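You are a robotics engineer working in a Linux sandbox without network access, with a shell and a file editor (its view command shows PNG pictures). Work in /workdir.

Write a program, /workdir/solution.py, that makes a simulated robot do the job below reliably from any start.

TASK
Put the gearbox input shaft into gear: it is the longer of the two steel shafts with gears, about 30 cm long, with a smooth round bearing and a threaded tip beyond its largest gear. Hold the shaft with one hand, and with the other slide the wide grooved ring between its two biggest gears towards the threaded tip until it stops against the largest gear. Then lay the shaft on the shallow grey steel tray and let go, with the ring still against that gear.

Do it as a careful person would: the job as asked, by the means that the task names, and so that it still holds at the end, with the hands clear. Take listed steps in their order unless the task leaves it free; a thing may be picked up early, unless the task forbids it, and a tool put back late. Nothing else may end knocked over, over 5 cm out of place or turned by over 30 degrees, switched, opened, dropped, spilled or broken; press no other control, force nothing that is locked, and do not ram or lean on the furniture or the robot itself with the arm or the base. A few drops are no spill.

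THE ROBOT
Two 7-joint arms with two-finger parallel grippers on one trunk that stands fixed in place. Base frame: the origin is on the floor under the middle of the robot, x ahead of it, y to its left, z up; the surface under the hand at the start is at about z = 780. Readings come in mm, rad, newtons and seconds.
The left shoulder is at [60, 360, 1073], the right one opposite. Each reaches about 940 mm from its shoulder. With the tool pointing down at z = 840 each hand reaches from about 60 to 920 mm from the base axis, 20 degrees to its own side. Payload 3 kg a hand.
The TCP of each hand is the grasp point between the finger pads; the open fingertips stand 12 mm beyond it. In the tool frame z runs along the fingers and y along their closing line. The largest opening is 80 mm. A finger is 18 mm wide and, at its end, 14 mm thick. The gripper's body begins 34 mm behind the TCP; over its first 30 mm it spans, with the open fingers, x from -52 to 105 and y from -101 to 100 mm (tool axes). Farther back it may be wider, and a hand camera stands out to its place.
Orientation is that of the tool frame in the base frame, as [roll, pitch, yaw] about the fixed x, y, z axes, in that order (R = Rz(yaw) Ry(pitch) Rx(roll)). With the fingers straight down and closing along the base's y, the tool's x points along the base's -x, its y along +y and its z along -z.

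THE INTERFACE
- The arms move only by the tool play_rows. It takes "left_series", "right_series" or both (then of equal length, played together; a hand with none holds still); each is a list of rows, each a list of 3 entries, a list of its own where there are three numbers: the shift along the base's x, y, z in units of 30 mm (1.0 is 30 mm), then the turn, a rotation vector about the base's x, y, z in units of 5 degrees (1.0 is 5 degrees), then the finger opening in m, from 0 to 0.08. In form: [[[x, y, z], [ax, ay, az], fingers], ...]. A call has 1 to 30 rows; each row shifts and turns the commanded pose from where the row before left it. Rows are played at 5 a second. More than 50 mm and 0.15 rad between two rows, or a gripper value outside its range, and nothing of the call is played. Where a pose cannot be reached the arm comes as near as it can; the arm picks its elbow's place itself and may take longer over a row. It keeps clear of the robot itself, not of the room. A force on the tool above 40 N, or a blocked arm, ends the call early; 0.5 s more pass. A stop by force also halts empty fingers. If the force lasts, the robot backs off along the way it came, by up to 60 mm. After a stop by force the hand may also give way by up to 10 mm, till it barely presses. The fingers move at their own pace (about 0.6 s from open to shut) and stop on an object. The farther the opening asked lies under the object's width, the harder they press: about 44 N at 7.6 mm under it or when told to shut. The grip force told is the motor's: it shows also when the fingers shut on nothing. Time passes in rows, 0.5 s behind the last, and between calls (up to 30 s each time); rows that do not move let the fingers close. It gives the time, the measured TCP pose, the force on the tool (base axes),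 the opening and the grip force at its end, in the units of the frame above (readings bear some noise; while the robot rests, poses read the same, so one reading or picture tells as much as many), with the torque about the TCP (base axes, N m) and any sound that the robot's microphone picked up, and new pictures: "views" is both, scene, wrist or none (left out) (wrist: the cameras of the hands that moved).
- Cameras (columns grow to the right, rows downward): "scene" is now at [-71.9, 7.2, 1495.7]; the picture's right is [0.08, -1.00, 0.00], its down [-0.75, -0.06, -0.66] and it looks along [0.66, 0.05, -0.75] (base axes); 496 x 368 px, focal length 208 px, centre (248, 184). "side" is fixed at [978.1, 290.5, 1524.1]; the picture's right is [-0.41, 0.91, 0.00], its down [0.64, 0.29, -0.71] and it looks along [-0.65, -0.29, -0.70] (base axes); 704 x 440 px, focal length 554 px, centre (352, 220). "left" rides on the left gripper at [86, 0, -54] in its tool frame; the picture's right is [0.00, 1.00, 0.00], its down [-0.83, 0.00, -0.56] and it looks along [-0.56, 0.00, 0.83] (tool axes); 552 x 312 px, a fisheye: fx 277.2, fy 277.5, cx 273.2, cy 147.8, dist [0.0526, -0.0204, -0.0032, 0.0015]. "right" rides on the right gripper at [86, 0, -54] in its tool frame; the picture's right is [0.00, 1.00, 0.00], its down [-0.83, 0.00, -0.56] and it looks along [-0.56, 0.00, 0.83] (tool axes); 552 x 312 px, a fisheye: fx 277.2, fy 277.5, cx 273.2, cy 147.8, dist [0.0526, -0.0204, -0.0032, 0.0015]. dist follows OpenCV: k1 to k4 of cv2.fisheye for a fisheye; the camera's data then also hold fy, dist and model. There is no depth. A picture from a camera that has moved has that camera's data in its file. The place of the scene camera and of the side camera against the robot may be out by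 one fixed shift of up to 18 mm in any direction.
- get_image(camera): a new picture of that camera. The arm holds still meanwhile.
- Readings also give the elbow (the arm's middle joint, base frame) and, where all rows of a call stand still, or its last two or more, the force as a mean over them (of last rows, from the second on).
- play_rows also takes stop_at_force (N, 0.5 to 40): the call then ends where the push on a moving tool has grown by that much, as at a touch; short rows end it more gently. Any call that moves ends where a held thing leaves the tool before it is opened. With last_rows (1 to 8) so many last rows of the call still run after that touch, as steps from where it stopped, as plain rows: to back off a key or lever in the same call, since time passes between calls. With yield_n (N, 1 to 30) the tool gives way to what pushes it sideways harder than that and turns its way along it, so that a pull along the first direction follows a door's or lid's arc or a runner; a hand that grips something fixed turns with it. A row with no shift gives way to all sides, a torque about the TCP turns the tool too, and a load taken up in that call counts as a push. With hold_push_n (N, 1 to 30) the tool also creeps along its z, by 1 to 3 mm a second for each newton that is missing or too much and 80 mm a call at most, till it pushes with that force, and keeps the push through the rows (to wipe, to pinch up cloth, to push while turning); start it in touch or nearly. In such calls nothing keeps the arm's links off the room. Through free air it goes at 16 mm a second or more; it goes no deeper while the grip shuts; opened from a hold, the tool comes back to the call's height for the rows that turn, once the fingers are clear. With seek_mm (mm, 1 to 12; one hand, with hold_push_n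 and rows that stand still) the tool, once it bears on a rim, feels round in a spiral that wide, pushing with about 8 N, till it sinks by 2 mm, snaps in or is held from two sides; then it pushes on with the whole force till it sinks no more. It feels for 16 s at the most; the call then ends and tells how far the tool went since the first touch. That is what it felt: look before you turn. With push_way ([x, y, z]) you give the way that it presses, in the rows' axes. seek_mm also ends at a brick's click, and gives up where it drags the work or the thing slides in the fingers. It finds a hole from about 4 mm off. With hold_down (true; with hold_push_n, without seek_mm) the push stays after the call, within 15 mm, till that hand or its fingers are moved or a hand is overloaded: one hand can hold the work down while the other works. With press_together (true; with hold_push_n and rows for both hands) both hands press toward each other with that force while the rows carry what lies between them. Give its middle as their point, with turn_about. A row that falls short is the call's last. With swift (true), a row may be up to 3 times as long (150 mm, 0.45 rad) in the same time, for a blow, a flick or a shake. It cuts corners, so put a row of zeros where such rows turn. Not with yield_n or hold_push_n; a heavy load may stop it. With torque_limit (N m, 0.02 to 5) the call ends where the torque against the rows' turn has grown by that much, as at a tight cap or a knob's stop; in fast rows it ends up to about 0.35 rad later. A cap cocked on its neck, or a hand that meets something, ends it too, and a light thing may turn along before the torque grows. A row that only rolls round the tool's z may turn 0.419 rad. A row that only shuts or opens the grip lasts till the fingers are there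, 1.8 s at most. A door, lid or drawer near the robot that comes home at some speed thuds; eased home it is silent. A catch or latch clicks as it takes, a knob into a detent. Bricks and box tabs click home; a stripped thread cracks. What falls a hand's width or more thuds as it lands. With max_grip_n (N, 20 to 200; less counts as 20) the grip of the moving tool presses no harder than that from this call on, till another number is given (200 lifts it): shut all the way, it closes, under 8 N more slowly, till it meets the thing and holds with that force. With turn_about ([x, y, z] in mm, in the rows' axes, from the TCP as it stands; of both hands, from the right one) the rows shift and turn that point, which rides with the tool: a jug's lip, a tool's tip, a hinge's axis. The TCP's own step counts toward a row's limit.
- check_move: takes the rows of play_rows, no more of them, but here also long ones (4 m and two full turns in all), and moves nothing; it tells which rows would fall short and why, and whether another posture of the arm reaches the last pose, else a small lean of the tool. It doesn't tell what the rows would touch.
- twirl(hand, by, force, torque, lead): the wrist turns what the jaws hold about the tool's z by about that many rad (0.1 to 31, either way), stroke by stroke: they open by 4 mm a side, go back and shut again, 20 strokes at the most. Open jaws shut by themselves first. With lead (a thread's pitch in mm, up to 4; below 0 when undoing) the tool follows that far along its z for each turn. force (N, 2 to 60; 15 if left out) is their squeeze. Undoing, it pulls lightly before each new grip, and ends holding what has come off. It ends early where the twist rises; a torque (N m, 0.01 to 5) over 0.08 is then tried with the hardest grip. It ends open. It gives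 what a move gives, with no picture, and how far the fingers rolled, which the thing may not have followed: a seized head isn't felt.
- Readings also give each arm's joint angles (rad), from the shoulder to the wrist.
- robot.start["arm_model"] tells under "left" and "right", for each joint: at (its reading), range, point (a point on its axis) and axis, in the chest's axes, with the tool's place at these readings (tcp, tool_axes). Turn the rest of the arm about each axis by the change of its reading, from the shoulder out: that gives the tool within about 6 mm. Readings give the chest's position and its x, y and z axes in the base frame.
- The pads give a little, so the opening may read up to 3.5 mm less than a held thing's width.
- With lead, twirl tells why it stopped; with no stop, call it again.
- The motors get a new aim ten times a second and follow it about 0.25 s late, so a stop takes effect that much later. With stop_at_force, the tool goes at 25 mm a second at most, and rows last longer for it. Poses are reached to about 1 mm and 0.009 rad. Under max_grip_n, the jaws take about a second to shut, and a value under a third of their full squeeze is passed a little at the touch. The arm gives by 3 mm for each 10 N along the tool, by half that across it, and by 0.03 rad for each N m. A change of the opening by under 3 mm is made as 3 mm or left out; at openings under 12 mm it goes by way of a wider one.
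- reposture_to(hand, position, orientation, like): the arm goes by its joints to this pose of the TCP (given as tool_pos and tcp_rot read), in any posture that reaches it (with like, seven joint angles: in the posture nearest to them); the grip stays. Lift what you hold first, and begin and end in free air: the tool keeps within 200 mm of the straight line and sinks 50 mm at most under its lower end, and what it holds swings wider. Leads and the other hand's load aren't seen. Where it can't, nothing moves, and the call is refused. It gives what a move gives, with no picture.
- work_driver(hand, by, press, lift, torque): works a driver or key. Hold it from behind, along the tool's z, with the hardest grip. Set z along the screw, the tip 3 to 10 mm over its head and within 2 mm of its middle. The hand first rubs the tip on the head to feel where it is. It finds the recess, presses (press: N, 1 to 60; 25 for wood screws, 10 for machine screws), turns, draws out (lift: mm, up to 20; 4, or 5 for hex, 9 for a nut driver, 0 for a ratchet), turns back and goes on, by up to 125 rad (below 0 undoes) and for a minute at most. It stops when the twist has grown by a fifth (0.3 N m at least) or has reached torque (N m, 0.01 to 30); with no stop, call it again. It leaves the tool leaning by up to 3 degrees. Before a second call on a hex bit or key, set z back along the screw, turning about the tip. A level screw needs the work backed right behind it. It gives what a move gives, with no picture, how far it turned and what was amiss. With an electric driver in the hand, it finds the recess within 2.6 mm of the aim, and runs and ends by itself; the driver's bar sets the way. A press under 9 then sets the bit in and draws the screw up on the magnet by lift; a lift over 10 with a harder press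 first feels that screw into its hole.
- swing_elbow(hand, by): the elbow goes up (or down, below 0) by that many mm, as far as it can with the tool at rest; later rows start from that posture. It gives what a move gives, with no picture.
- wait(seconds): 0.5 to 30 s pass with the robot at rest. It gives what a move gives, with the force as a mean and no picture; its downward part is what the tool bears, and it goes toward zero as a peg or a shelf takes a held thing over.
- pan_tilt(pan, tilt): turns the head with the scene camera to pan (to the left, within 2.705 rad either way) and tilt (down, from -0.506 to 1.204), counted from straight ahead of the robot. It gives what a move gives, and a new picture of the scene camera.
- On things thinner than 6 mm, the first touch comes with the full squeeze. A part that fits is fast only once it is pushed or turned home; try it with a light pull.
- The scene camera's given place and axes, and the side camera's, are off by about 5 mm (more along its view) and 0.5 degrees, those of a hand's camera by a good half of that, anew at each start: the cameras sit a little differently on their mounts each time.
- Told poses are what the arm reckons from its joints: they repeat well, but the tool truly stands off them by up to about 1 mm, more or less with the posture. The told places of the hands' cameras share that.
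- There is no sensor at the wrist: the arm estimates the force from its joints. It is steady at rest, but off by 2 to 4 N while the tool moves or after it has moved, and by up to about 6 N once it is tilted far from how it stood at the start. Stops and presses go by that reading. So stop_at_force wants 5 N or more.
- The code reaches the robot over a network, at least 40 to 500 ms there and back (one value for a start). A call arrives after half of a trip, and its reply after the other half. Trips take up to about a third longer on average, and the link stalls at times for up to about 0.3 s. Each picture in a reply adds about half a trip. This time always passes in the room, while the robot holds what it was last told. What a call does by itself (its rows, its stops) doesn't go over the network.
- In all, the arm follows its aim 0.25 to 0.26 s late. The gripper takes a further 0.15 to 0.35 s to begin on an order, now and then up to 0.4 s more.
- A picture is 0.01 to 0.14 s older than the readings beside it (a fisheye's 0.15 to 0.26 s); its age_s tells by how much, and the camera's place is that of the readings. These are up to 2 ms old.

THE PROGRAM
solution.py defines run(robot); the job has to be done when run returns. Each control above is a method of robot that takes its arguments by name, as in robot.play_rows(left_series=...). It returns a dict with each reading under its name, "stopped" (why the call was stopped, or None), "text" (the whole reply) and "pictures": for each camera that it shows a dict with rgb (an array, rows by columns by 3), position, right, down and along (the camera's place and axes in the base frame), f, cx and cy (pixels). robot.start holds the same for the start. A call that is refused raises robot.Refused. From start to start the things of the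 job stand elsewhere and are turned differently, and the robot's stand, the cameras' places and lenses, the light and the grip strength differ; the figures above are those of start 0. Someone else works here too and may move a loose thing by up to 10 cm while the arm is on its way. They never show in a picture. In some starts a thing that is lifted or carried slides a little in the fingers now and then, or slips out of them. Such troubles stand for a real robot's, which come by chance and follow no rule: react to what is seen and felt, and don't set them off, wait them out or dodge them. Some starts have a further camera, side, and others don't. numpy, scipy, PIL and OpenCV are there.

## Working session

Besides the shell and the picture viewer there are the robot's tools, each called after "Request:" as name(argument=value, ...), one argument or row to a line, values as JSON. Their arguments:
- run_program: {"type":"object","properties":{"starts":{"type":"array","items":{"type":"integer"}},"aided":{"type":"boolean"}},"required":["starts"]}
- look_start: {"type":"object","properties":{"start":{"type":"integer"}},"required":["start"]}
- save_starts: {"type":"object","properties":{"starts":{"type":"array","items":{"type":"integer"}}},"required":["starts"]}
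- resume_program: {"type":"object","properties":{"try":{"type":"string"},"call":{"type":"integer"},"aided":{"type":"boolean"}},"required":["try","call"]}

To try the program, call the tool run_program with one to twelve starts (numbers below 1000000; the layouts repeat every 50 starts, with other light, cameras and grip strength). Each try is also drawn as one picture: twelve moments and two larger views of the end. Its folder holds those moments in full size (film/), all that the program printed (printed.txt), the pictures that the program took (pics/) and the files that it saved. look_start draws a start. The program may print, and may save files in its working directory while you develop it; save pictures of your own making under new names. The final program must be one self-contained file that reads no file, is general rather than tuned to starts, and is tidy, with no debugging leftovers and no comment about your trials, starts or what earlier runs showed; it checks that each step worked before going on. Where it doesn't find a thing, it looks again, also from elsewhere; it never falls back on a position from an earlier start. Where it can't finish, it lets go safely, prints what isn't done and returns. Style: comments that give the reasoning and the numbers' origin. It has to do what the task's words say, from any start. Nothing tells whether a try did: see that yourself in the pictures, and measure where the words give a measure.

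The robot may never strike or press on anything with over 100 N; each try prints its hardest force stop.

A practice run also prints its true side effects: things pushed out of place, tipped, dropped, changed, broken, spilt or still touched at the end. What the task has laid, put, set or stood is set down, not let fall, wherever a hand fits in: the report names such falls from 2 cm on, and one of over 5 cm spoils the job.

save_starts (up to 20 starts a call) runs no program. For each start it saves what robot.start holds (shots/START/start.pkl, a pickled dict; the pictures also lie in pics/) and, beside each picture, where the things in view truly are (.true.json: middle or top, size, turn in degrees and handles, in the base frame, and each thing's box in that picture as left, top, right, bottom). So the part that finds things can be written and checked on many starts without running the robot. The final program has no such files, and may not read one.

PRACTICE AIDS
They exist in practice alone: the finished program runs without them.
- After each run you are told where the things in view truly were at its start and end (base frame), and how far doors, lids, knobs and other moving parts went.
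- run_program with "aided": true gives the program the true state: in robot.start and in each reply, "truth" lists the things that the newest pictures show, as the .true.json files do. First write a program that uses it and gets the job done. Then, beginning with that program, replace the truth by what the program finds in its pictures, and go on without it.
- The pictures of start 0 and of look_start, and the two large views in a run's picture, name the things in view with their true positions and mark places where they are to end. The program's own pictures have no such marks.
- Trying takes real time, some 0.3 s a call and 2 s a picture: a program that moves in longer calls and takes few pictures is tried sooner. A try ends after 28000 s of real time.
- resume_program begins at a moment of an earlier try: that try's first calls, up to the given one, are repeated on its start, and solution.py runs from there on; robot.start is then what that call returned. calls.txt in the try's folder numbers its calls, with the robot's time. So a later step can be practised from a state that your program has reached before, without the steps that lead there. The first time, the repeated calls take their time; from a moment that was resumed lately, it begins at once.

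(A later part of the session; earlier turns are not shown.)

View /workdir/my/z.png

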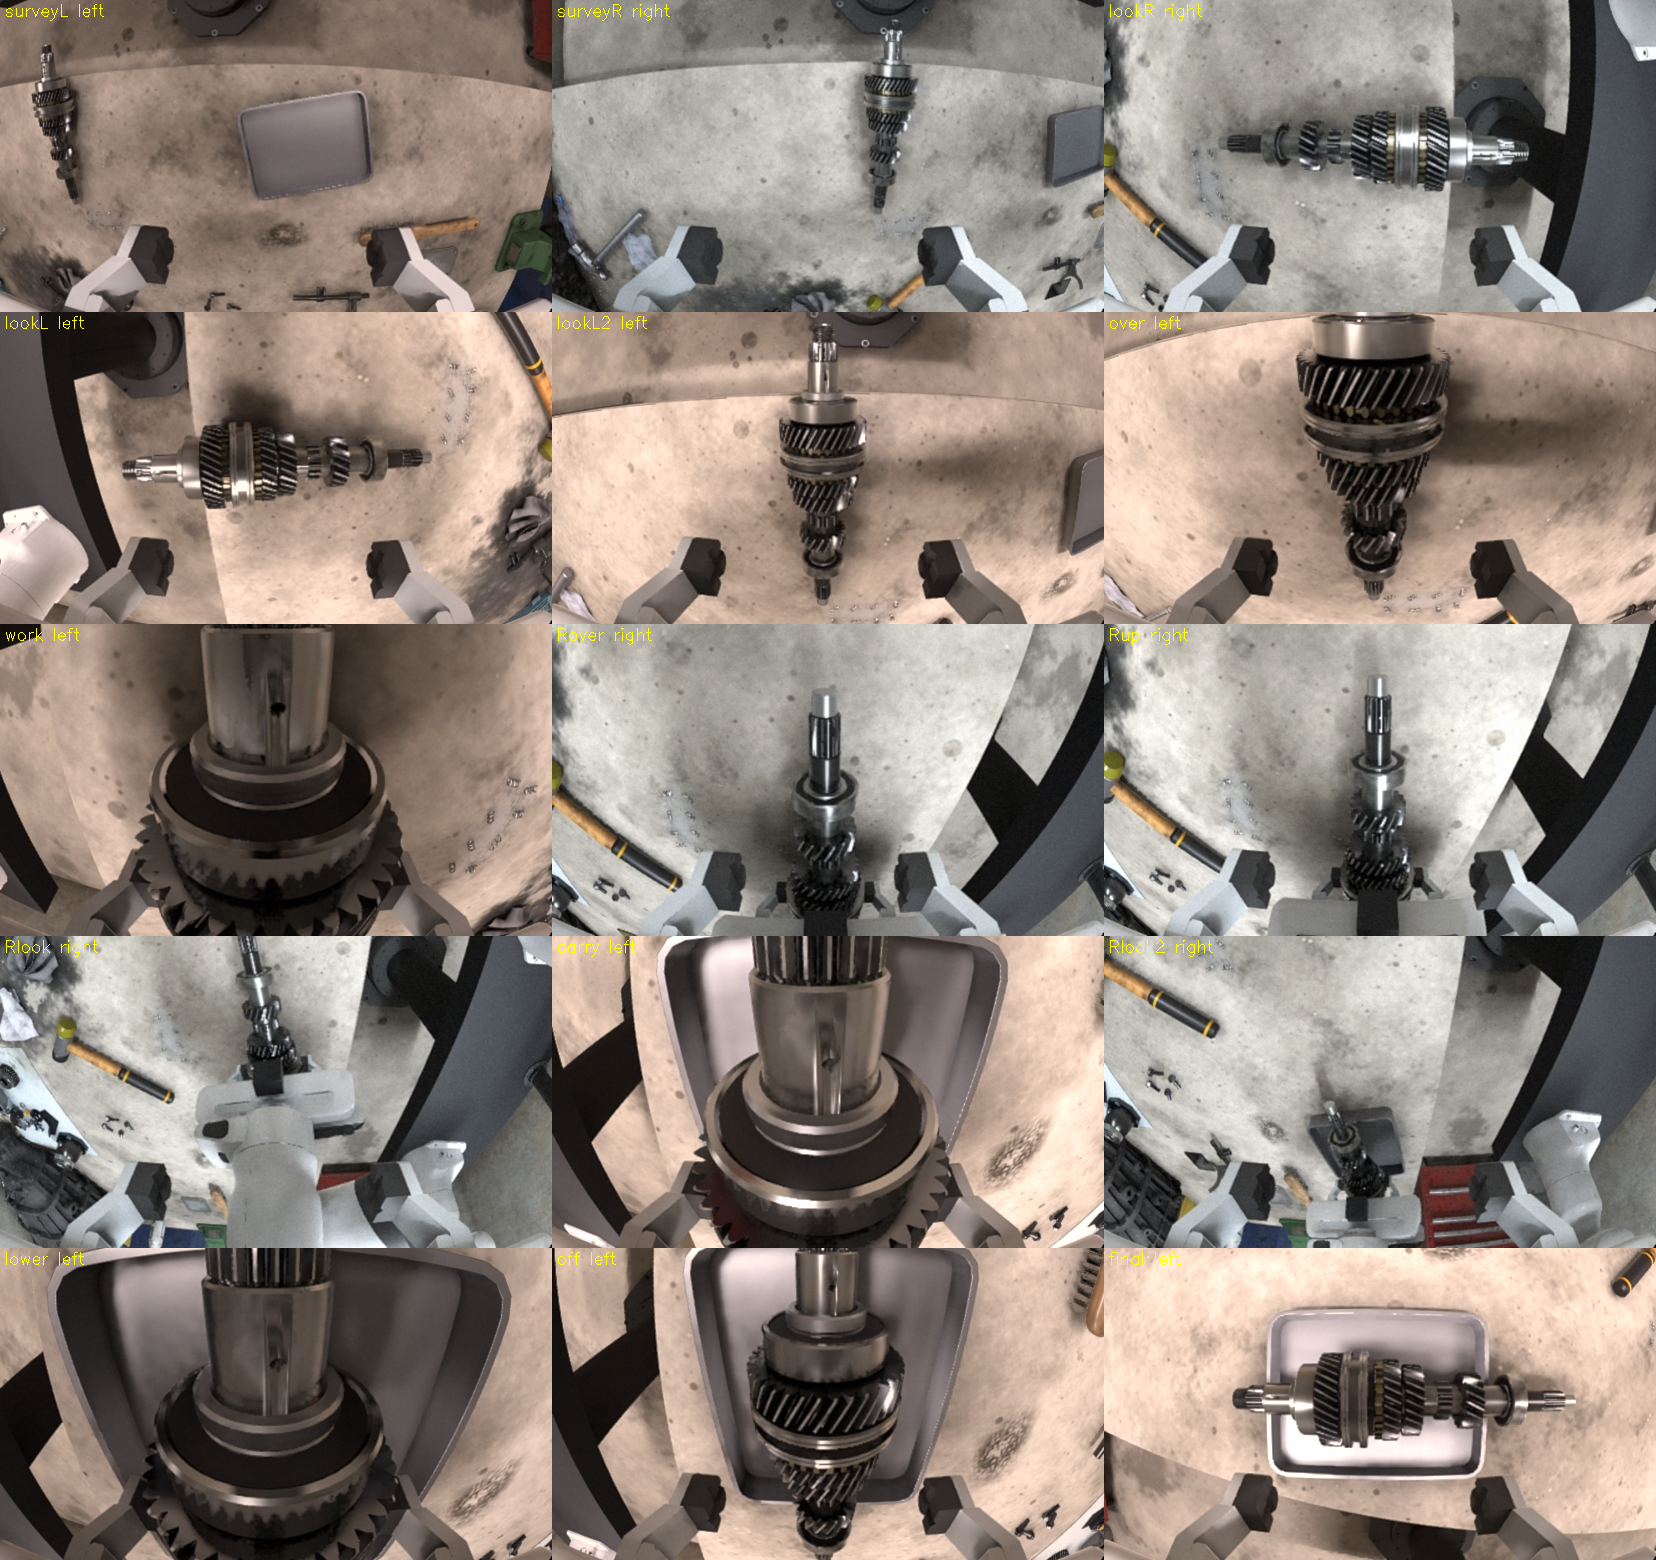

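Request:
run_program(
  starts=[1,2,3,4,5,6,7,8,9,10,11,12],
  aided=true,
)

```text
start 1: the program ran to its end; ended at 98 s after 35 calls; force stops 0; side effects: parts tray was pushed out of place; picture: runs/010_start1/film.png
truly, at the start (base frame, mm): input shaft middle [590.0, -153.0, 815.0], turned -90.0 degrees; synchro sleeve middle [546.0, -153.0, 820.0], slid to 0.0 (shut -5.0, open 5.0); steel parts tray middle [631.0, 258.0, 794.0], turned 93.0 degrees; third gear middle [566.0, -153.0, 818.0], turned to 0.2 degrees (shut 0.0, open 360.0); fourth gear middle [524.0, -152.0, 823.0], turned to 0.5 degrees (shut 0.0, open 360.0); ball bearing middle [504.0, -152.0, 826.0], turned -90.0 degrees; spacer collar middle [492.0, -151.0, 827.0], turned -90.0 degrees
truly, at the end (base frame, mm): input shaft middle [632.0, 338.0, 822.0], turned -177.0 degrees; synchro sleeve middle [629.0, 382.0, 823.0], slid to 0.0 (shut -5.0, open 5.0); steel parts tray middle [627.0, 407.0, 794.0], turned 93.0 degrees; third gear middle [630.0, 362.0, 822.0], turned to 2.5 degrees (shut 0.0, open 360.0); fourth gear middle [628.0, 404.0, 823.0], turned to 0.8 degrees (shut 0.0, open 360.0); ball bearing middle [627.0, 424.0, 823.0], turned -177.0 degrees; spacer collar middle [626.0, 436.0, 823.0], turned -177.0 degrees; wire brush middle [785.0, 540.0, 800.0], turned -86.0 degrees; long shift fork middle [971.0, 376.0, 807.0], turned -4.0 degrees; inspection plate middle [895.0, 600.0, 783.0], turned -90.0 degrees
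truly, parts that move: synchro sleeve slides from -5 (shut) to 5 (open) mm: 0 at the start, 0 to 0.1 on the way, 0 at the end; third gear turns from 0 (shut) to 360 (open) degrees: 0.2 at the start, 0.2 to 2.6 on the way, 2.5 at the end; fourth gear turns from 0 (shut) to 360 (open) degrees: 0.5 at the start, -0.1 to 1.1 on the way, 0.8 at the end
06, 0.05] w 80.0 0.2 None []
Rup right t 66.4 err [ 1.1 -0.4  1.4] 0.16 F [0.5, 0.1, -0.1] T [-0.1, 0.05, -0.14] w 80.0 0.0 j7 -1.574 []
   TRUTH  [([618.0, -82.0, 831.0], [-0.17, 0.96, 0.2], 0.1), ([631.0, 258.0, 794.0], 93.0, None)]
Rlook right t 68.4 err [ 1.  -0.7  1.1] 0.21 F [-0.5, -0.7, 0.2] T [-0.06, 0.08, -0.05] w 80.0 0.1 j7 -1.478 []
   TRUTH  [([618.0, -82.0, 831.0], [-0.17, 0.96, 0.2], 0.0), ([631.0, 258.0, 794.0], 93.0, None)]
raise left t 70.3 err [-1.   0.3 -0.3] 0.15 F [0.9, -0.6, -18.7] T [0.14, 0.4, -0.18] w 79.0 25.1 j7 -0.572 []
carry left t 76.2 err [-0.7  1.8 -0.4] 0.41 F [-0.6, 0.2, -15.6] T [0.05, 0.01, -0.02] w 79.0 25.4 j7 -1.243 []
   TRUTH  [([629.0, 279.0, 853.0], [-0.06, 0.94, 0.33], 0.1), ([630.0, 310.0, 794.0], 93.0, None)]
Rlook2 right t 78.2 err [ 0.8 -0.3  2.1] 0.11 F [-0.6, 0.1, 0.3] T [-0.13, -0.01, -0.16] w 80.0 0.1 j7 -1.279 []
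   TRUTH  [([628.0, 278.0, 853.0], [-0.05, 0.94, 0.33], 0.1), ([630.0, 310.0, 794.0], 93.0, None)]
carry left t 80.1 err [-1.4  1.9 -0.1] 0.24 F [-1.6, 1.0, -17.7] T [-0.03, -0.02, -0.1] w 79.0 25.4 j7 -1.351 []
   TRUTH  [([628.0, 331.0, 853.0], [-0.05, 0.94, 0.32], 0.1), ([629.0, 362.0, 794.0], 93.0, None)]
carry left t 81.9 err [-0.9  1.5  0. ] 0.25 F [-0.4, -1.5, -18.4] T [0.14, 0.03, -0.04] w 79.0 24.8 j7 -1.447 []
   TRUTH  [([627.0, 382.0, 852.0], [-0.05, 0.95, 0.32], 0.1), ([628.0, 413.0, 794.0], 93.0, None)]
lower left t 84.8 err [ 1.   2.  29.8] 0.39 F [-2.6, 1.8, 1.5] T [0.04, 0.37, -0.14] w 73.0 24.8 j7 -1.435 ["stopped in row 11 (left hand): the force on the tool changed by as much as was asked; the commanded pose now lies on the row's line, as far along as the tool got"]
   TRUTH  [([629.0, 382.0, 823.0], [-0.06, 1.0, 0.02], -0.0), ([627.0, 407.0, 794.0], 93.0, None)]
grip left t 88.4 [629.6, 379.6, 848.8] F [-1.7, 0.9, 0.5] T [0.01, -0.14, 0.08] w 79.8 0.0 None []
   TRUTH  [([629.0, 382.0, 823.0], [-0.06, 1.0, 0.02], 0.0), ([627.0, 407.0, 794.0], 93.0, None)]
off left t 91.8 err [ -1.9  -0.1 -10.8] 0.41 F [-0.3, 0.6, -0.6] T [0.02, 0.07, -0.17] w 79.8 0.1 j7 -1.468 []
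   TRUTH  [([629.0, 382.0, 823.0], [-0.06, 1.0, 0.02], 0.0), ([627.0, 407.0, 794.0], 93.0, None)]
Raway right t 94.2 err [-0.7 -0.8  2. ] 0.27 F [0.1, -1.0, 1.3] T [0.1, 0.09, -0.11] w 80.0 0.1 j7 -1.414 []
final left t 98.0 err [ -2.4  -0.9 -10.7] 0.48 F [0.9, -0.9, 0.1] T [0.21, 0.17, -0.16] w 79.8 0.0 j7 -2.702 []
   TRUTH  [([629.0, 382.0, 823.0], [-0.06, 1.0, 0.02], 0.0), ([627.0, 407.0, 794.0], 93.0, None)]

start 2: the program ran to its end; ended at 95 s after 35 calls; force stops 0; side effects: none; picture: runs/010_start2/film.png
truly, at the start (base frame, mm): input shaft middle [540.0, -153.0, 815.0], turned -90.0 degrees; synchro sleeve middle [496.0, -152.0, 820.0], slid to 0.0 (shut -5.0, open 5.0); steel parts tray middle [568.0, 162.0, 794.0], turned -47.0 degrees; third gear middle [516.0, -153.0, 818.0], turned to 0.2 degrees (shut 0.0, open 360.0); fourth gear middle [474.0, -152.0, 823.0], turned to 0.5 degrees (shut 0.0, open 360.0); ball bearing middle [454.0, -152.0, 826.0], turned -90.0 degrees; spacer collar middle [442.0, -151.0, 827.0], turned -90.0 degrees; flange bolt middle [903.0, 134.0, 786.0], turned 5.0 degrees; flange bolt middle [941.0, 167.0, 786.0], turned -30.0 degrees
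truly, at the end (base frame, mm): input shaft middle [588.0, 139.0, 822.0], turned -137.0 degrees; synchro sleeve middle [555.0, 175.0, 823.0], slid to 5.0 (shut -5.0, open 5.0); steel parts tray middle [567.0, 163.0, 794.0], turned -47.0 degrees; third gear middle [572.0, 157.0, 822.0], turned to 1.1 degrees (shut 0.0, open 360.0); fourth gear middle [543.0, 187.0, 823.0], turned to 2.4 degrees (shut 0.0, open 360.0); ball bearing middle [529.0, 202.0, 823.0], turned -137.0 degrees; spacer collar middle [521.0, 211.0, 823.0], turned -137.0 degrees; swarf chip middle [745.0, -59.0, 783.0], turned 19.0 degrees; swarf chip middle [721.0, -87.0, 783.0], turned -50.0 degrees; swarf chip middle [722.0, -115.0, 783.0], turned -42.0 degrees; swarf chip middle [750.0, -110.0, 783.0], turned 87.0 degrees; swarf chip middle [722.0, -140.0, 783.0], turned -51.0 degrees; swarf chip middle [746.0, -142.0, 783.0], turned 20.0 degrees; flange bolt middle [903.0, 134.0, 786.0], turned 5.0 degrees; flange bolt middle [941.0, 167.0, 786.0], turned -30.0 degrees; flange bolt middle [937.0, 110.0, 786.0], turned 70.0 degrees
truly, parts that move: synchro sleeve slides from -5 (shut) to 5 (open) mm: 0 at the start, 0 to 5 on the way, 5 at the end; third gear turns from 0 (shut) to 360 (open) degrees: 0.2 at the start, 0.2 to 1.2 on the way, 1.1 at the end; fourth gear turns from 0 (shut) to 360 (open) degrees: 0.5 at the start, 0.4 to 2.5 on the way, 2.4 at the end
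] 0.52 F [-0.6, 2.3, -17.6] T [-0.34, -0.04, 0.04] w 79.0 37.9 j7 -0.487 []
    R [597.6, -249.7, 831.3] [0.2, 2.1, -1.2]
grip right t 63.7 [597.4, -249.2, 832.1] F [0.8, 2.8, -0.2] T [-0.25, 0.05, -0.06] w 79.9 0.0 None []
Rup right t 66.1 err [-0.5 -0.2  1. ] 0.3 F [1.5, 1.9, -0.1] T [-0.14, 0.22, -0.03] w 79.9 0.1 j7 -1.555 []
   TRUTH  [([567.0, -84.0, 834.0], [-0.17, 0.96, 0.22], 5.0), ([568.0, 162.0, 794.0], -47.0, None)]
Rlook right t 68.3 err [0.  0.4 0.5] 0.29 F [-0.3, 0.8, -0.6] T [-0.06, -0.14, -0.08] w 79.9 0.0 j7 -1.466 []
   TRUTH  [([567.0, -84.0, 834.0], [-0.17, 0.96, 0.22], 5.0), ([568.0, 162.0, 794.0], -47.0, None)]
raise left t 70.2 err [-1.3  0.2 -1. ] 0.26 F [-2.0, -0.2, -20.0] T [0.27, -0.23, -0.27] w 79.0 37.9 j7 -0.489 []
carry left t 74.8 err [-1.2  0.6 -1.2] 0.23 F [-1.3, 0.4, -19.5] T [0.16, 0.13, -0.15] w 79.0 38.4 j7 -0.372 []
   TRUTH  [([555.0, 175.0, 858.0], [-0.66, 0.71, 0.23], 5.0), ([568.0, 162.0, 794.0], -47.0, None)]
Rlook2 right t 76.4 err [0.1 0.3 1.1] 0.29 F [-0.1, 0.7, 0.6] T [-0.15, -0.07, -0.05] w 79.9 0.0 j7 -1.424 []
   TRUTH  [([555.0, 175.0, 859.0], [-0.66, 0.71, 0.23], 5.0), ([567.0, 163.0, 794.0], -47.0, None)]
lower left t 80.1 err [-1.4  0.4  9.9] 0.53 F [-2.2, 1.5, -12.2] T [-0.22, -0.06, -0.19] w 78.8 37.8 j7 -0.346 ["stopped in row 15 (left hand): the force on the tool changed by as much as was asked; the commanded pose now lies on the row's line, as far along as the tool got"]
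   TRUTH  [([555.0, 175.0, 823.0], [-0.68, 0.73, 0.01], 5.0), ([567.0, 163.0, 794.0], -47.0, None)]
settle left t 81.4 err [0.1 0.  2. ] 0.2 F [-3.4, 1.8, -6.9] T [-0.55, -0.19, -0.28] w 78.8 38.0 j7 -0.34 []
settle left t 82.6 err [0.1 0.  3.9] 0.2 F [-4.4, 2.5, -2.2] T [-0.56, -0.1, -0.25] w 78.8 38.1 j7 -0.342 []
grip left t 85.1 [555.6, 174.2, 829.8] F [-1.9, 0.8, 2.4] T [-0.09, -0.3, -0.05] w 79.9 0.0 None []
   TRUTH  [([555.0, 175.0, 823.0], [-0.68, 0.73, 0.01], 5.0), ([567.0, 163.0, 794.0], -47.0, None)]
off left t 88.6 err [ 0.5 -0.6 -0.2] 0.53 F [0.2, -0.2, -1.6] T [0.09, 0.03, -0.03] w 79.9 0.1 j7 -0.386 []
   TRUTH  [([555.0, 175.0, 823.0], [-0.68, 0.73, 0.01], 5.0), ([567.0, 163.0, 794.0], -47.0, None)]
Raway right t 90.5 err [-0.7  0.1  1.7] 0.24 F [0.0, 2.2, -1.2] T [-0.16, -0.08, -0.09] w 79.9 0.0 j7 -1.401 []
final left t 94.4 err [0.5 0.2 0.1] 0.4 F [0.5, 1.0, -1.2] T [-0.05, -0.06, -0.12] w 79.9 0.0 j7 -1.253 []
   TRUTH  [([555.0, 175.0, 823.0], [-0.68, 0.73, 0.01], 5.0), ([567.0, 163.0, 794.0], -47.0, None)]

start 3: the program ran to its end; ended at 108 s after 38 calls; force stops 0; side effects: parts tray was pushed out of place; picture: runs/010_start3/film.png
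truly, at the start (base frame, mm): input shaft middle [490.0, -153.0, 815.0], turned -90.0 degrees; synchro sleeve middle [446.0, -153.0, 820.0], slid to 0.0 (shut -5.0, open 5.0); steel parts tray middle [575.0, 233.0, 794.0], turned -112.0 degrees; third gear middle [466.0, -153.0, 818.0], turned to 0.2 degrees (shut 0.0, open 360.0); fourth gear middle [424.0, -152.0, 823.0], turned to 0.5 degrees (shut 0.0, open 360.0); ball bearing middle [404.0, -152.0, 826.0], turned -90.0 degrees; spacer collar middle [392.0, -151.0, 827.0], turned -90.0 degrees; flange bolt middle [853.0, 134.0, 786.0], turned 5.0 degrees; wire brush middle [685.0, 540.0, 800.0], turned -86.0 degrees; flange bolt middle [891.0, 167.0, 786.0], turned -30.0 degrees; long shift fork middle [871.0, 376.0, 807.0], turned -4.0 degrees; flange bolt middle [887.0, 109.0, 786.0], turned 70.0 degrees; flange bolt middle [919.0, 144.0, 786.0], turned 20.0 degrees; soft-faced mallet middle [807.0, -49.0, 795.0], turned -131.0 degrees
truly, at the end (base frame, mm): input shaft middle [592.0, 298.0, 822.0], turned 157.0 degrees; synchro sleeve middle [609.0, 338.0, 823.0], slid to 0.0 (shut -5.0, open 5.0); steel parts tray middle [621.0, 361.0, 794.0], turned -116.0 degrees; third gear middle [601.0, 320.0, 822.0], turned to 3.8 degrees (shut 0.0, open 360.0); fourth gear middle [618.0, 359.0, 823.0], turned to 3.3 degrees (shut 0.0, open 360.0); ball bearing middle [626.0, 378.0, 823.0], turned 157.0 degrees; spacer collar middle [630.0, 389.0, 823.0], turned 157.0 degrees; wire brush middle [684.0, 561.0, 800.0], turned -72.0 degrees; long shift fork middle [871.0, 376.0, 807.0], turned -4.0 degrees; flange bolt middle [853.0, 134.0, 786.0], turned 5.0 degrees; flange bolt middle [891.0, 167.0, 786.0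], turned -30.0 degrees; inspection plate middle [795.0, 600.0, 783.0], turned -90.0 degrees; flange bolt middle [887.0, 109.0, 786.0], turned 70.0 degrees; flange bolt middle [919.0, 144.0, 786.0], turned 20.0 degrees; steel wear plate middle [960.0, 430.0, 782.0], turned -90.0 degrees; swarf chip middle [670.0, -56.0, 783.0], turned 0.0 degrees
truly, parts that move: synchro sleeve slides from -5 (shut) to 5 (open) mm: 0 at the start, -0.1 to 0.1 on the way, 0 at the end; third gear turns from 0 (shut) to 360 (open) degrees: 0.2 at the start, -0.3 to 3.8 on the way, 3.8 at the end; fourth gear turns from 0 (shut) to 360 (open) degrees: 0.5 at the start, 0.1 to 3.3 on the way, 3.3 at the end
517.0, -85.0, 831.0], [-0.18, 0.96, 0.2], 0.1), ([575.0, 233.0, 794.0], -112.0, None)]
raise left t 74.6 err [-1.6 -1.  -0.6] 0.26 F [-2.1, -1.1, -17.5] T [0.08, -0.44, -0.26] w 79.0 21.8 j7 -0.421 []
carry left t 80.4 err [-0.8 -0.4 -0.5] 0.14 F [-0.4, -0.1, -18.2] T [-0.24, 0.0, -0.36] w 79.0 21.9 j7 -1.578 []
   TRUTH  [([580.0, 249.0, 852.0], [0.36, 0.88, 0.32], 0.1), ([587.0, 279.0, 794.0], -113.0, None)]
Rlook2 right t 82.6 err [0.6 0.1 1. ] 0.13 F [0.7, -0.1, -0.4] T [0.07, 0.03, 0.09] w 80.0 0.1 j7 -1.299 []
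   TRUTH  [([580.0, 248.0, 852.0], [0.36, 0.88, 0.32], 0.1), ([587.0, 279.0, 794.0], -113.0, None)]
carry left t 84.7 err [-0.7 -0.3 -0.2] 0.46 F [0.5, 0.5, -17.1] T [-0.16, -0.12, -0.11] w 79.0 22.1 j7 -1.691 []
   TRUTH  [([593.0, 295.0, 852.0], [0.37, 0.87, 0.32], 0.1), ([603.0, 324.0, 794.0], -113.0, None)]
carry left t 86.9 err [-1.2 -1.1 -0.8] 0.19 F [-2.0, -0.7, -18.4] T [-0.04, -0.38, -0.31] w 79.0 22.2 j7 -1.772 []
   TRUTH  [([608.0, 339.0, 850.0], [0.37, 0.87, 0.31], 0.1), ([623.0, 365.0, 794.0], -116.0, None)]
lower left t 90.4 err [-0.2  0.1 20.1] 0.1 F [0.5, 4.2, -13.0] T [-0.2, -0.25, -0.28] w 78.9 22.0 j7 -1.749 ["stopped in row 12 (left hand): the force on the tool changed by as much as was asked; the commanded pose now lies on the row's line, as far along as the tool got"]
   TRUTH  [([609.0, 339.0, 823.0], [0.39, 0.92, 0.02], -0.0), ([621.0, 361.0, 794.0], -116.0, None)]
settle left t 92.0 err [-0.1 -0.1  2. ] 0.1 F [0.1, 4.7, -9.7] T [-0.22, -0.25, -0.31] w 78.9 21.9 j7 -1.749 []
settle left t 93.3 err [ 0.  -0.2  3.9] 0.04 F [-1.0, 4.7, -5.5] T [-0.19, -0.15, -0.35] w 78.9 22.2 j7 -1.749 []
settle left t 94.6 err [ 0.2 -0.2  5.9] 0.12 F [-2.9, 4.8, -0.9] T [-0.17, -0.07, -0.37] w 78.9 21.6 j7 -1.749 []
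grip left t 97.6 [609.1, 338.7, 840.4] F [0.0, 0.8, -0.6] T [-0.03, -0.07, -0.23] w 80.0 0.0 None []
   TRUTH  [([609.0, 338.0, 823.0], [0.39, 0.92, 0.02], 0.0), ([621.0, 361.0, 794.0], -116.0, None)]
off left t 101.4 err [-0.5 -1.4 -1.2] 0.03 F [-3.1, 0.4, -1.5] T [-0.08, -0.37, -0.32] w 80.0 0.1 j7 -1.813 []
   TRUTH  [([609.0, 338.0, 823.0], [0.39, 0.92, 0.02], 0.0), ([621.0, 361.0, 794.0], -116.0, None)]
Raway right t 103.8 err [-0.1 -0.1  1.1] 0.26 F [1.4, 2.4, 0.0] T [-0.19, 0.27, -0.12] w 80.0 0.1 j7 -1.365 []
final left t 107.8 err [-0.5 -2.  -1.1] 0.34 F [-2.1, 0.0, -1.8] T [0.19, -0.12, -0.13] w 80.0 0.0 j7 -0.187 []
   TRUTH  [([609.0, 338.0, 823.0], [0.39, 0.92, 0.02], 0.0), ([621.0, 361.0, 794.0], -116.0, None)]

start 4: the program ran to its end; ended at 116 s after 40 calls; force stops 0; side effects: parts tray was pushed out of place; picture: runs/010_start4/film.png
truly, at the start (base frame, mm): input shaft middle [590.0, -153.0, 815.0], turned -90.0 degrees; synchro sleeve middle [546.0, -153.0, 820.0], slid to 0.0 (shut -5.0, open 5.0); steel parts tray middle [654.0, 254.0, 794.0], turned 172.0 degrees; spacer collar middle [492.0, -151.0, 827.0], turned -90.0 degrees; ball bearing middle [504.0, -152.0, 826.0], turned -90.0 degrees; fourth gear middle [524.0, -152.0, 823.0], turned to 0.5 degrees (shut 0.0, open 360.0); third gear middle [566.0, -153.0, 818.0], turned to 0.2 degrees (shut 0.0, open 360.0); flange bolt middle [953.0, 134.0, 786.0], turned 5.0 degrees; wire brush middle [785.0, 540.0, 800.0], turned -86.0 degrees
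truly, at the end (base frame, mm): input shaft middle [679.0, 377.0, 828.0], turned 83.0 degrees; synchro sleeve middle [722.0, 370.0, 825.0], slid to -0.0 (shut -5.0, open 5.0); steel parts tray middle [711.0, 412.0, 794.0], turned 149.0 degrees; third gear middle [703.0, 373.0, 826.0], turned to -11.6 degrees (shut 0.0, open 360.0); fourth gear middle [744.0, 367.0, 824.0], turned to -12.6 degrees (shut 0.0, open 360.0); ball bearing middle [764.0, 365.0, 823.0], turned 83.0 degrees; spacer collar middle [776.0, 363.0, 823.0], turned 83.0 degrees; wire brush middle [785.0, 571.0, 800.0], turned -70.0 degrees; long shift fork middle [971.0, 376.0, 807.0], turned -4.0 degrees; inspection plate middle [895.0, 600.0, 783.0], turned -90.0 degrees; flange bolt middle [953.0, 134.0, 786.0], turned 5.0 degrees; flange bolt middle [991.0, 167.0, 786.0], turned -30.0 degrees; steel wear plate middle [1060.0, 430.0, 782.0], turned -90.0 degrees; flange bolt middle [987.0, 109.0, 786.0], turned 70.0 degrees; flange bolt middle [1019.0, 144.0, 786.0], turned 20.0 degrees
truly, parts that move: synchro sleeve slides from -5 (shut) to 5 (open) mm: 0 at the start, 0 to 0.1 on the way, -0 at the end; fourth gear turns from 0 (shut) to 360 (open) degrees: 0.5 at the start, -13 to 1.2 on the way, -12.6 at the end; third gear turns from 0 (shut) to 360 (open) degrees: 0.2 at the start, -11.6 to 1.1 on the way, -11.6 at the end
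71 []
   TRUTH  [([618.0, -84.0, 833.0], [-0.17, 0.96, 0.22], 0.0), ([654.0, 254.0, 794.0], 172.0, None)]
raise left t 69.7 err [-0.5 -1.5 -1.9] 0.37 F [0.9, -0.2, -18.0] T [0.4, 0.17, -0.16] w 79.0 30.2 j7 -0.546 []
carry left t 76.1 err [ 0.6 -0.6 -1.3] 0.46 F [0.6, -0.2, -17.5] T [-0.06, -0.09, -0.02] w 79.0 29.3 j7 -2.756 []
   TRUTH  [([673.0, 251.0, 857.0], [0.94, -0.12, 0.31], 0.1), ([679.0, 308.0, 794.0], 151.0, None)]
Rlook2 right t 78.2 err [ 0.8 -0.5  1.8] 0.2 F [-0.5, -0.8, 0.7] T [0.12, -0.11, -0.04] w 80.0 0.0 j7 -1.292 []
   TRUTH  [([673.0, 251.0, 857.0], [0.94, -0.12, 0.31], 0.1), ([679.0, 308.0, 794.0], 151.0, None)]
carry left t 87.8 err [ 1.8 -0.7 -1. ] 0.5 F [1.2, 0.1, -15.2] T [-0.18, 0.13, -0.18] w 79.0 29.8 j7 -0.356 []
   TRUTH  [([665.0, 316.0, 857.0], [-0.83, 0.47, 0.29], 0.1), ([690.0, 360.0, 794.0], 175.0, None)]
carry left t 97.3 err [-0.7 -0.5 -1.1] 0.8 F [0.0, -0.2, -15.2] T [0.12, 0.1, 0.14] w 79.0 29.7 j7 -2.902 []
   TRUTH  [([708.0, 358.0, 853.0], [0.94, -0.07, 0.32], 0.1), ([712.0, 418.0, 794.0], 149.0, None)]
lower left t 99.4 err [ 1.  -0.2 37.6] 0.89 F [0.9, 0.9, -14.2] T [0.09, 0.1, 0.04] w 79.0 29.5 j7 -2.897 ["stopped in row 7 (left hand): the force on the tool changed by as much as was asked; the commanded pose now lies on the row's line, as far along as the tool got"]
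   TRUTH  [([709.0, 358.0, 845.0], [0.98, -0.07, 0.19], 0.0), ([712.0, 418.0, 794.0], 149.0, None)]
settle left t 100.7 err [-0.6 -0.4  1.7] 0.75 F [3.2, 0.3, -9.7] T [0.04, 0.18, 0.04] w 79.0 30.4 j7 -2.899 []
settle left t 101.8 err [-0.5 -0.2  3.5] 0.82 F [4.4, 0.6, -7.0] T [0.02, 0.19, 0.05] w 79.0 30.0 j7 -2.901 []
settle left t 103.0 err [-0.4  0.   5.4] 0.91 F [4.5, 1.1, -2.6] T [-0.02, 0.31, 0.06] w 79.0 30.3 j7 -2.902 []
grip left t 105.8 [705.6, 359.6, 859.5] F [1.9, 3.3, 1.5] T [0.13, 0.24, -0.03] w 80.0 0.0 None []
   TRUTH  [([722.0, 365.0, 826.0], [0.99, -0.12, -0.06], 0.0), ([711.0, 412.0, 794.0], 149.0, None)]
off left t 109.3 err [-2.  -0.1 -1. ] 0.76 F [1.2, 0.7, 0.9] T [-0.04, 0.14, -0.2] w 80.0 0.1 j7 -2.948 []
   TRUTH  [([722.0, 370.0, 825.0], [0.99, -0.14, -0.05], -0.0), ([711.0, 412.0, 794.0], 149.0, None)]
Raway right t 111.8 err [-0.5 -0.3  0.9] 0.12 F [1.4, 1.5, 1.6] T [-0.06, 0.01, -0.07] w 80.0 0.1 j7 -1.405 []
final left t 115.6 err [-1.4  0.7 -0.6] 0.91 F [1.2, 0.4, 0.1] T [-0.06, 0.05, -0.11] w 80.0 0.0 j7 -1.122 []
   TRUTH  [([722.0, 370.0, 825.0], [0.99, -0.14, -0.05], -0.0), ([711.0, 412.0, 794.0], 149.0, None)]

start 5: the program crashed; ended at 81 s after 29 calls; force stops 0; side effects: synchro sleeve is still touched; picture: runs/010_start5/film.png
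truly, at the start (base frame, mm): input shaft middle [540.0, -203.0, 815.0], turned -90.0 degrees; synchro sleeve middle [496.0, -202.0, 820.0], slid to 0.0 (shut -5.0, open 5.0); steel parts tray middle [622.0, 264.0, 794.0], turned -180.0 degrees; spacer collar middle [442.0, -201.0, 827.0], turned -90.0 degrees; ball bearing middle [454.0, -202.0, 826.0], turned -90.0 degrees; fourth gear middle [474.0, -202.0, 823.0], turned to 0.5 degrees (shut 0.0, open 360.0); third gear middle [516.0, -203.0, 818.0], turned to 0.2 degrees (shut 0.0, open 360.0); flange bolt middle [903.0, 84.0, 786.0], turned 5.0 degrees; flange bolt middle [941.0, 117.0, 786.0], turned -30.0 degrees; flange bolt middle [937.0, 60.0, 786.0], turned 70.0 degrees; wire brush middle [735.0, 490.0, 800.0], turned -86.0 degrees; flange bolt middle [968.0, 94.0, 786.0], turned 20.0 degrees; long shift fork middle [921.0, 326.0, 807.0], turned -4.0 degrees; soft-faced mallet middle [857.0, -99.0, 795.0], turned -131.0 degrees
truly, at the end (base frame, mm): input shaft middle [579.0, 161.0, 815.0], turned 105.0 degrees; synchro sleeve middle [620.0, 177.0, 821.0], slid to 0.0 (shut -5.0, open 5.0); steel parts tray middle [622.0, 310.0, 794.0], turned -174.0 degrees; fourth gear middle [641.0, 185.0, 823.0], turned to 3.5 degrees (shut 0.0, open 360.0); third gear middle [602.0, 170.0, 818.0], turned to 3.5 degrees (shut 0.0, open 360.0); ball bearing middle [659.0, 192.0, 826.0], turned 105.0 degrees; spacer collar middle [670.0, 196.0, 827.0], turned 105.0 degrees; swarf chip middle [720.0, -106.0, 783.0], turned 0.0 degrees; swarf chip middle [721.0, -137.0, 783.0], turned -50.0 degrees; swarf chip middle [722.0, -165.0, 783.0], turned -42.0 degrees; wire brush middle [735.0, 490.0, 800.0], turned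 -86.0 degrees; swarf chip middle [745.0, -109.0, 783.0], turned 19.0 degrees; swarf chip middle [722.0, -190.0, 783.0], turned -51.0 degrees; flange bolt middle [903.0, 84.0, 786.0], turned 5.0 degrees; swarf chip middle [750.0, -130.0, 783.0], turned 8.0 degrees; swarf chip middle [750.0, -160.0, 783.0], turned 87.0 degrees
truly, parts that move: synchro sleeve slides from -5 (shut) to 5 (open) mm: 0 at the start, 0 to 0.1 on the way, 0 at the end; fourth gear turns from 0 (shut) to 360 (open) degrees: 0.5 at the start, -0.4 to 7 on the way, 3.5 at the end; third gear turns from 0 (shut) to 360 (open) degrees: 0.2 at the start, -0.7 to 5.7 on the way, 3.5 at the end
566.0, -78.0, 830.0], [-0.17, 0.96, 0.2], 0.1), ([622.0, 264.0, 794.0], -180.0, None)]
slide left t 61.8 err [-1.  -1.  -0.7] 0.29 F [2.1, 0.9, -14.7] T [0.06, 0.08, 0.04] w 79.0 22.9 j7 -0.492 []
    R [597.7, -250.8, 831.8] [-1.2, 1.6, 1.1]
   TRUTH  [([566.0, -74.0, 831.0], [-0.17, 0.96, 0.2], 0.0), ([622.0, 264.0, 794.0], -180.0, None)]
relax left t 64.2 err [-1.1 -1.  -0.5] 0.26 F [1.3, 0.8, -15.0] T [0.04, 0.09, 0.04] w 79.0 22.6 j7 -0.483 []
    R [597.7, -250.9, 831.8] [-1.1, 1.7, 1.1]
grip right t 66.5 [597.5, -250.0, 832.1] F [0.2, 1.2, 0.4] T [-0.15, 0.05, 0.17] w 79.6 0.0 None []
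Rup right t 68.9 err [ 0.  -1.1  0.6] 0.27 F [-0.5, 0.7, 0.3] T [-0.09, 0.05, 0.02] w 79.6 0.1 j7 -1.546 []
   TRUTH  [([567.0, -85.0, 831.0], [-0.17, 0.96, 0.2], 0.0), ([622.0, 264.0, 794.0], -180.0, None)]
Rlook right t 71.1 err [-0.2 -1.   0.3] 0.26 F [0.2, 0.9, 0.2] T [-0.16, 0.07, -0.08] w 79.6 0.0 j7 -1.473 []
   TRUTH  [([567.0, -85.0, 831.0], [-0.17, 0.96, 0.2], 0.0), ([622.0, 264.0, 794.0], -180.0, None)]
raise left t 73.1 err [-1.1 -1.3 -1.2] 0.26 F [1.4, -0.1, -17.8] T [0.09, 0.04, -0.05] w 79.0 23.5 j7 -0.489 []
carry left t 77.9 err [-15.2 -82.    7.5] 22.7 F [-4.0, 5.5, 9.6] T [0.17, 0.01, 0.1] w 3.1 7.3 j7 -2.162 ['stopped in row 20 (left hand): the held thing left the tool; the commanded pose is now the measured one']
   TRUTH  [([620.0, 178.0, 821.0], [0.92, 0.36, 0.12], 0.0), ([622.0, 310.0, 794.0], -174.0, None)]
Rlook2 right t 80.1 err [-0.7 -0.8  0.9] 0.26 F [0.0, 0.2, -0.1] T [-0.14, -0.09, 0.05] w 79.6 0.1 j7 -1.265 []
   TRUTH  [([620.0, 177.0, 821.0], [0.92, 0.36, 0.12], 0.0), ([622.0, 310.0, 794.0], -174.0, None)]
Traceback (most recent call last):
  File "solution.py", line 134, in run
    go(b,L,P,tpsi,0,step=15,turn=4,tag='carry',views='both'); state(b)
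    ~~^^^^^^^^^^^^^^^^^^^^^^^^^^^^^^^^^^^^^^^^^^^^^^^^^^^^^^
  File "solution.py", line 78, in go
    res=b.note(b.r.play_rows(**{h+'_series':rows[i:i+30]},**kk),tag)
               ~~~~~~~~~~~~~^^^^^^^^^^^^^^^^^^^^^^^^^^^^^^^^^^^
Refused: row 1 steps farther than a row can; nothing moved

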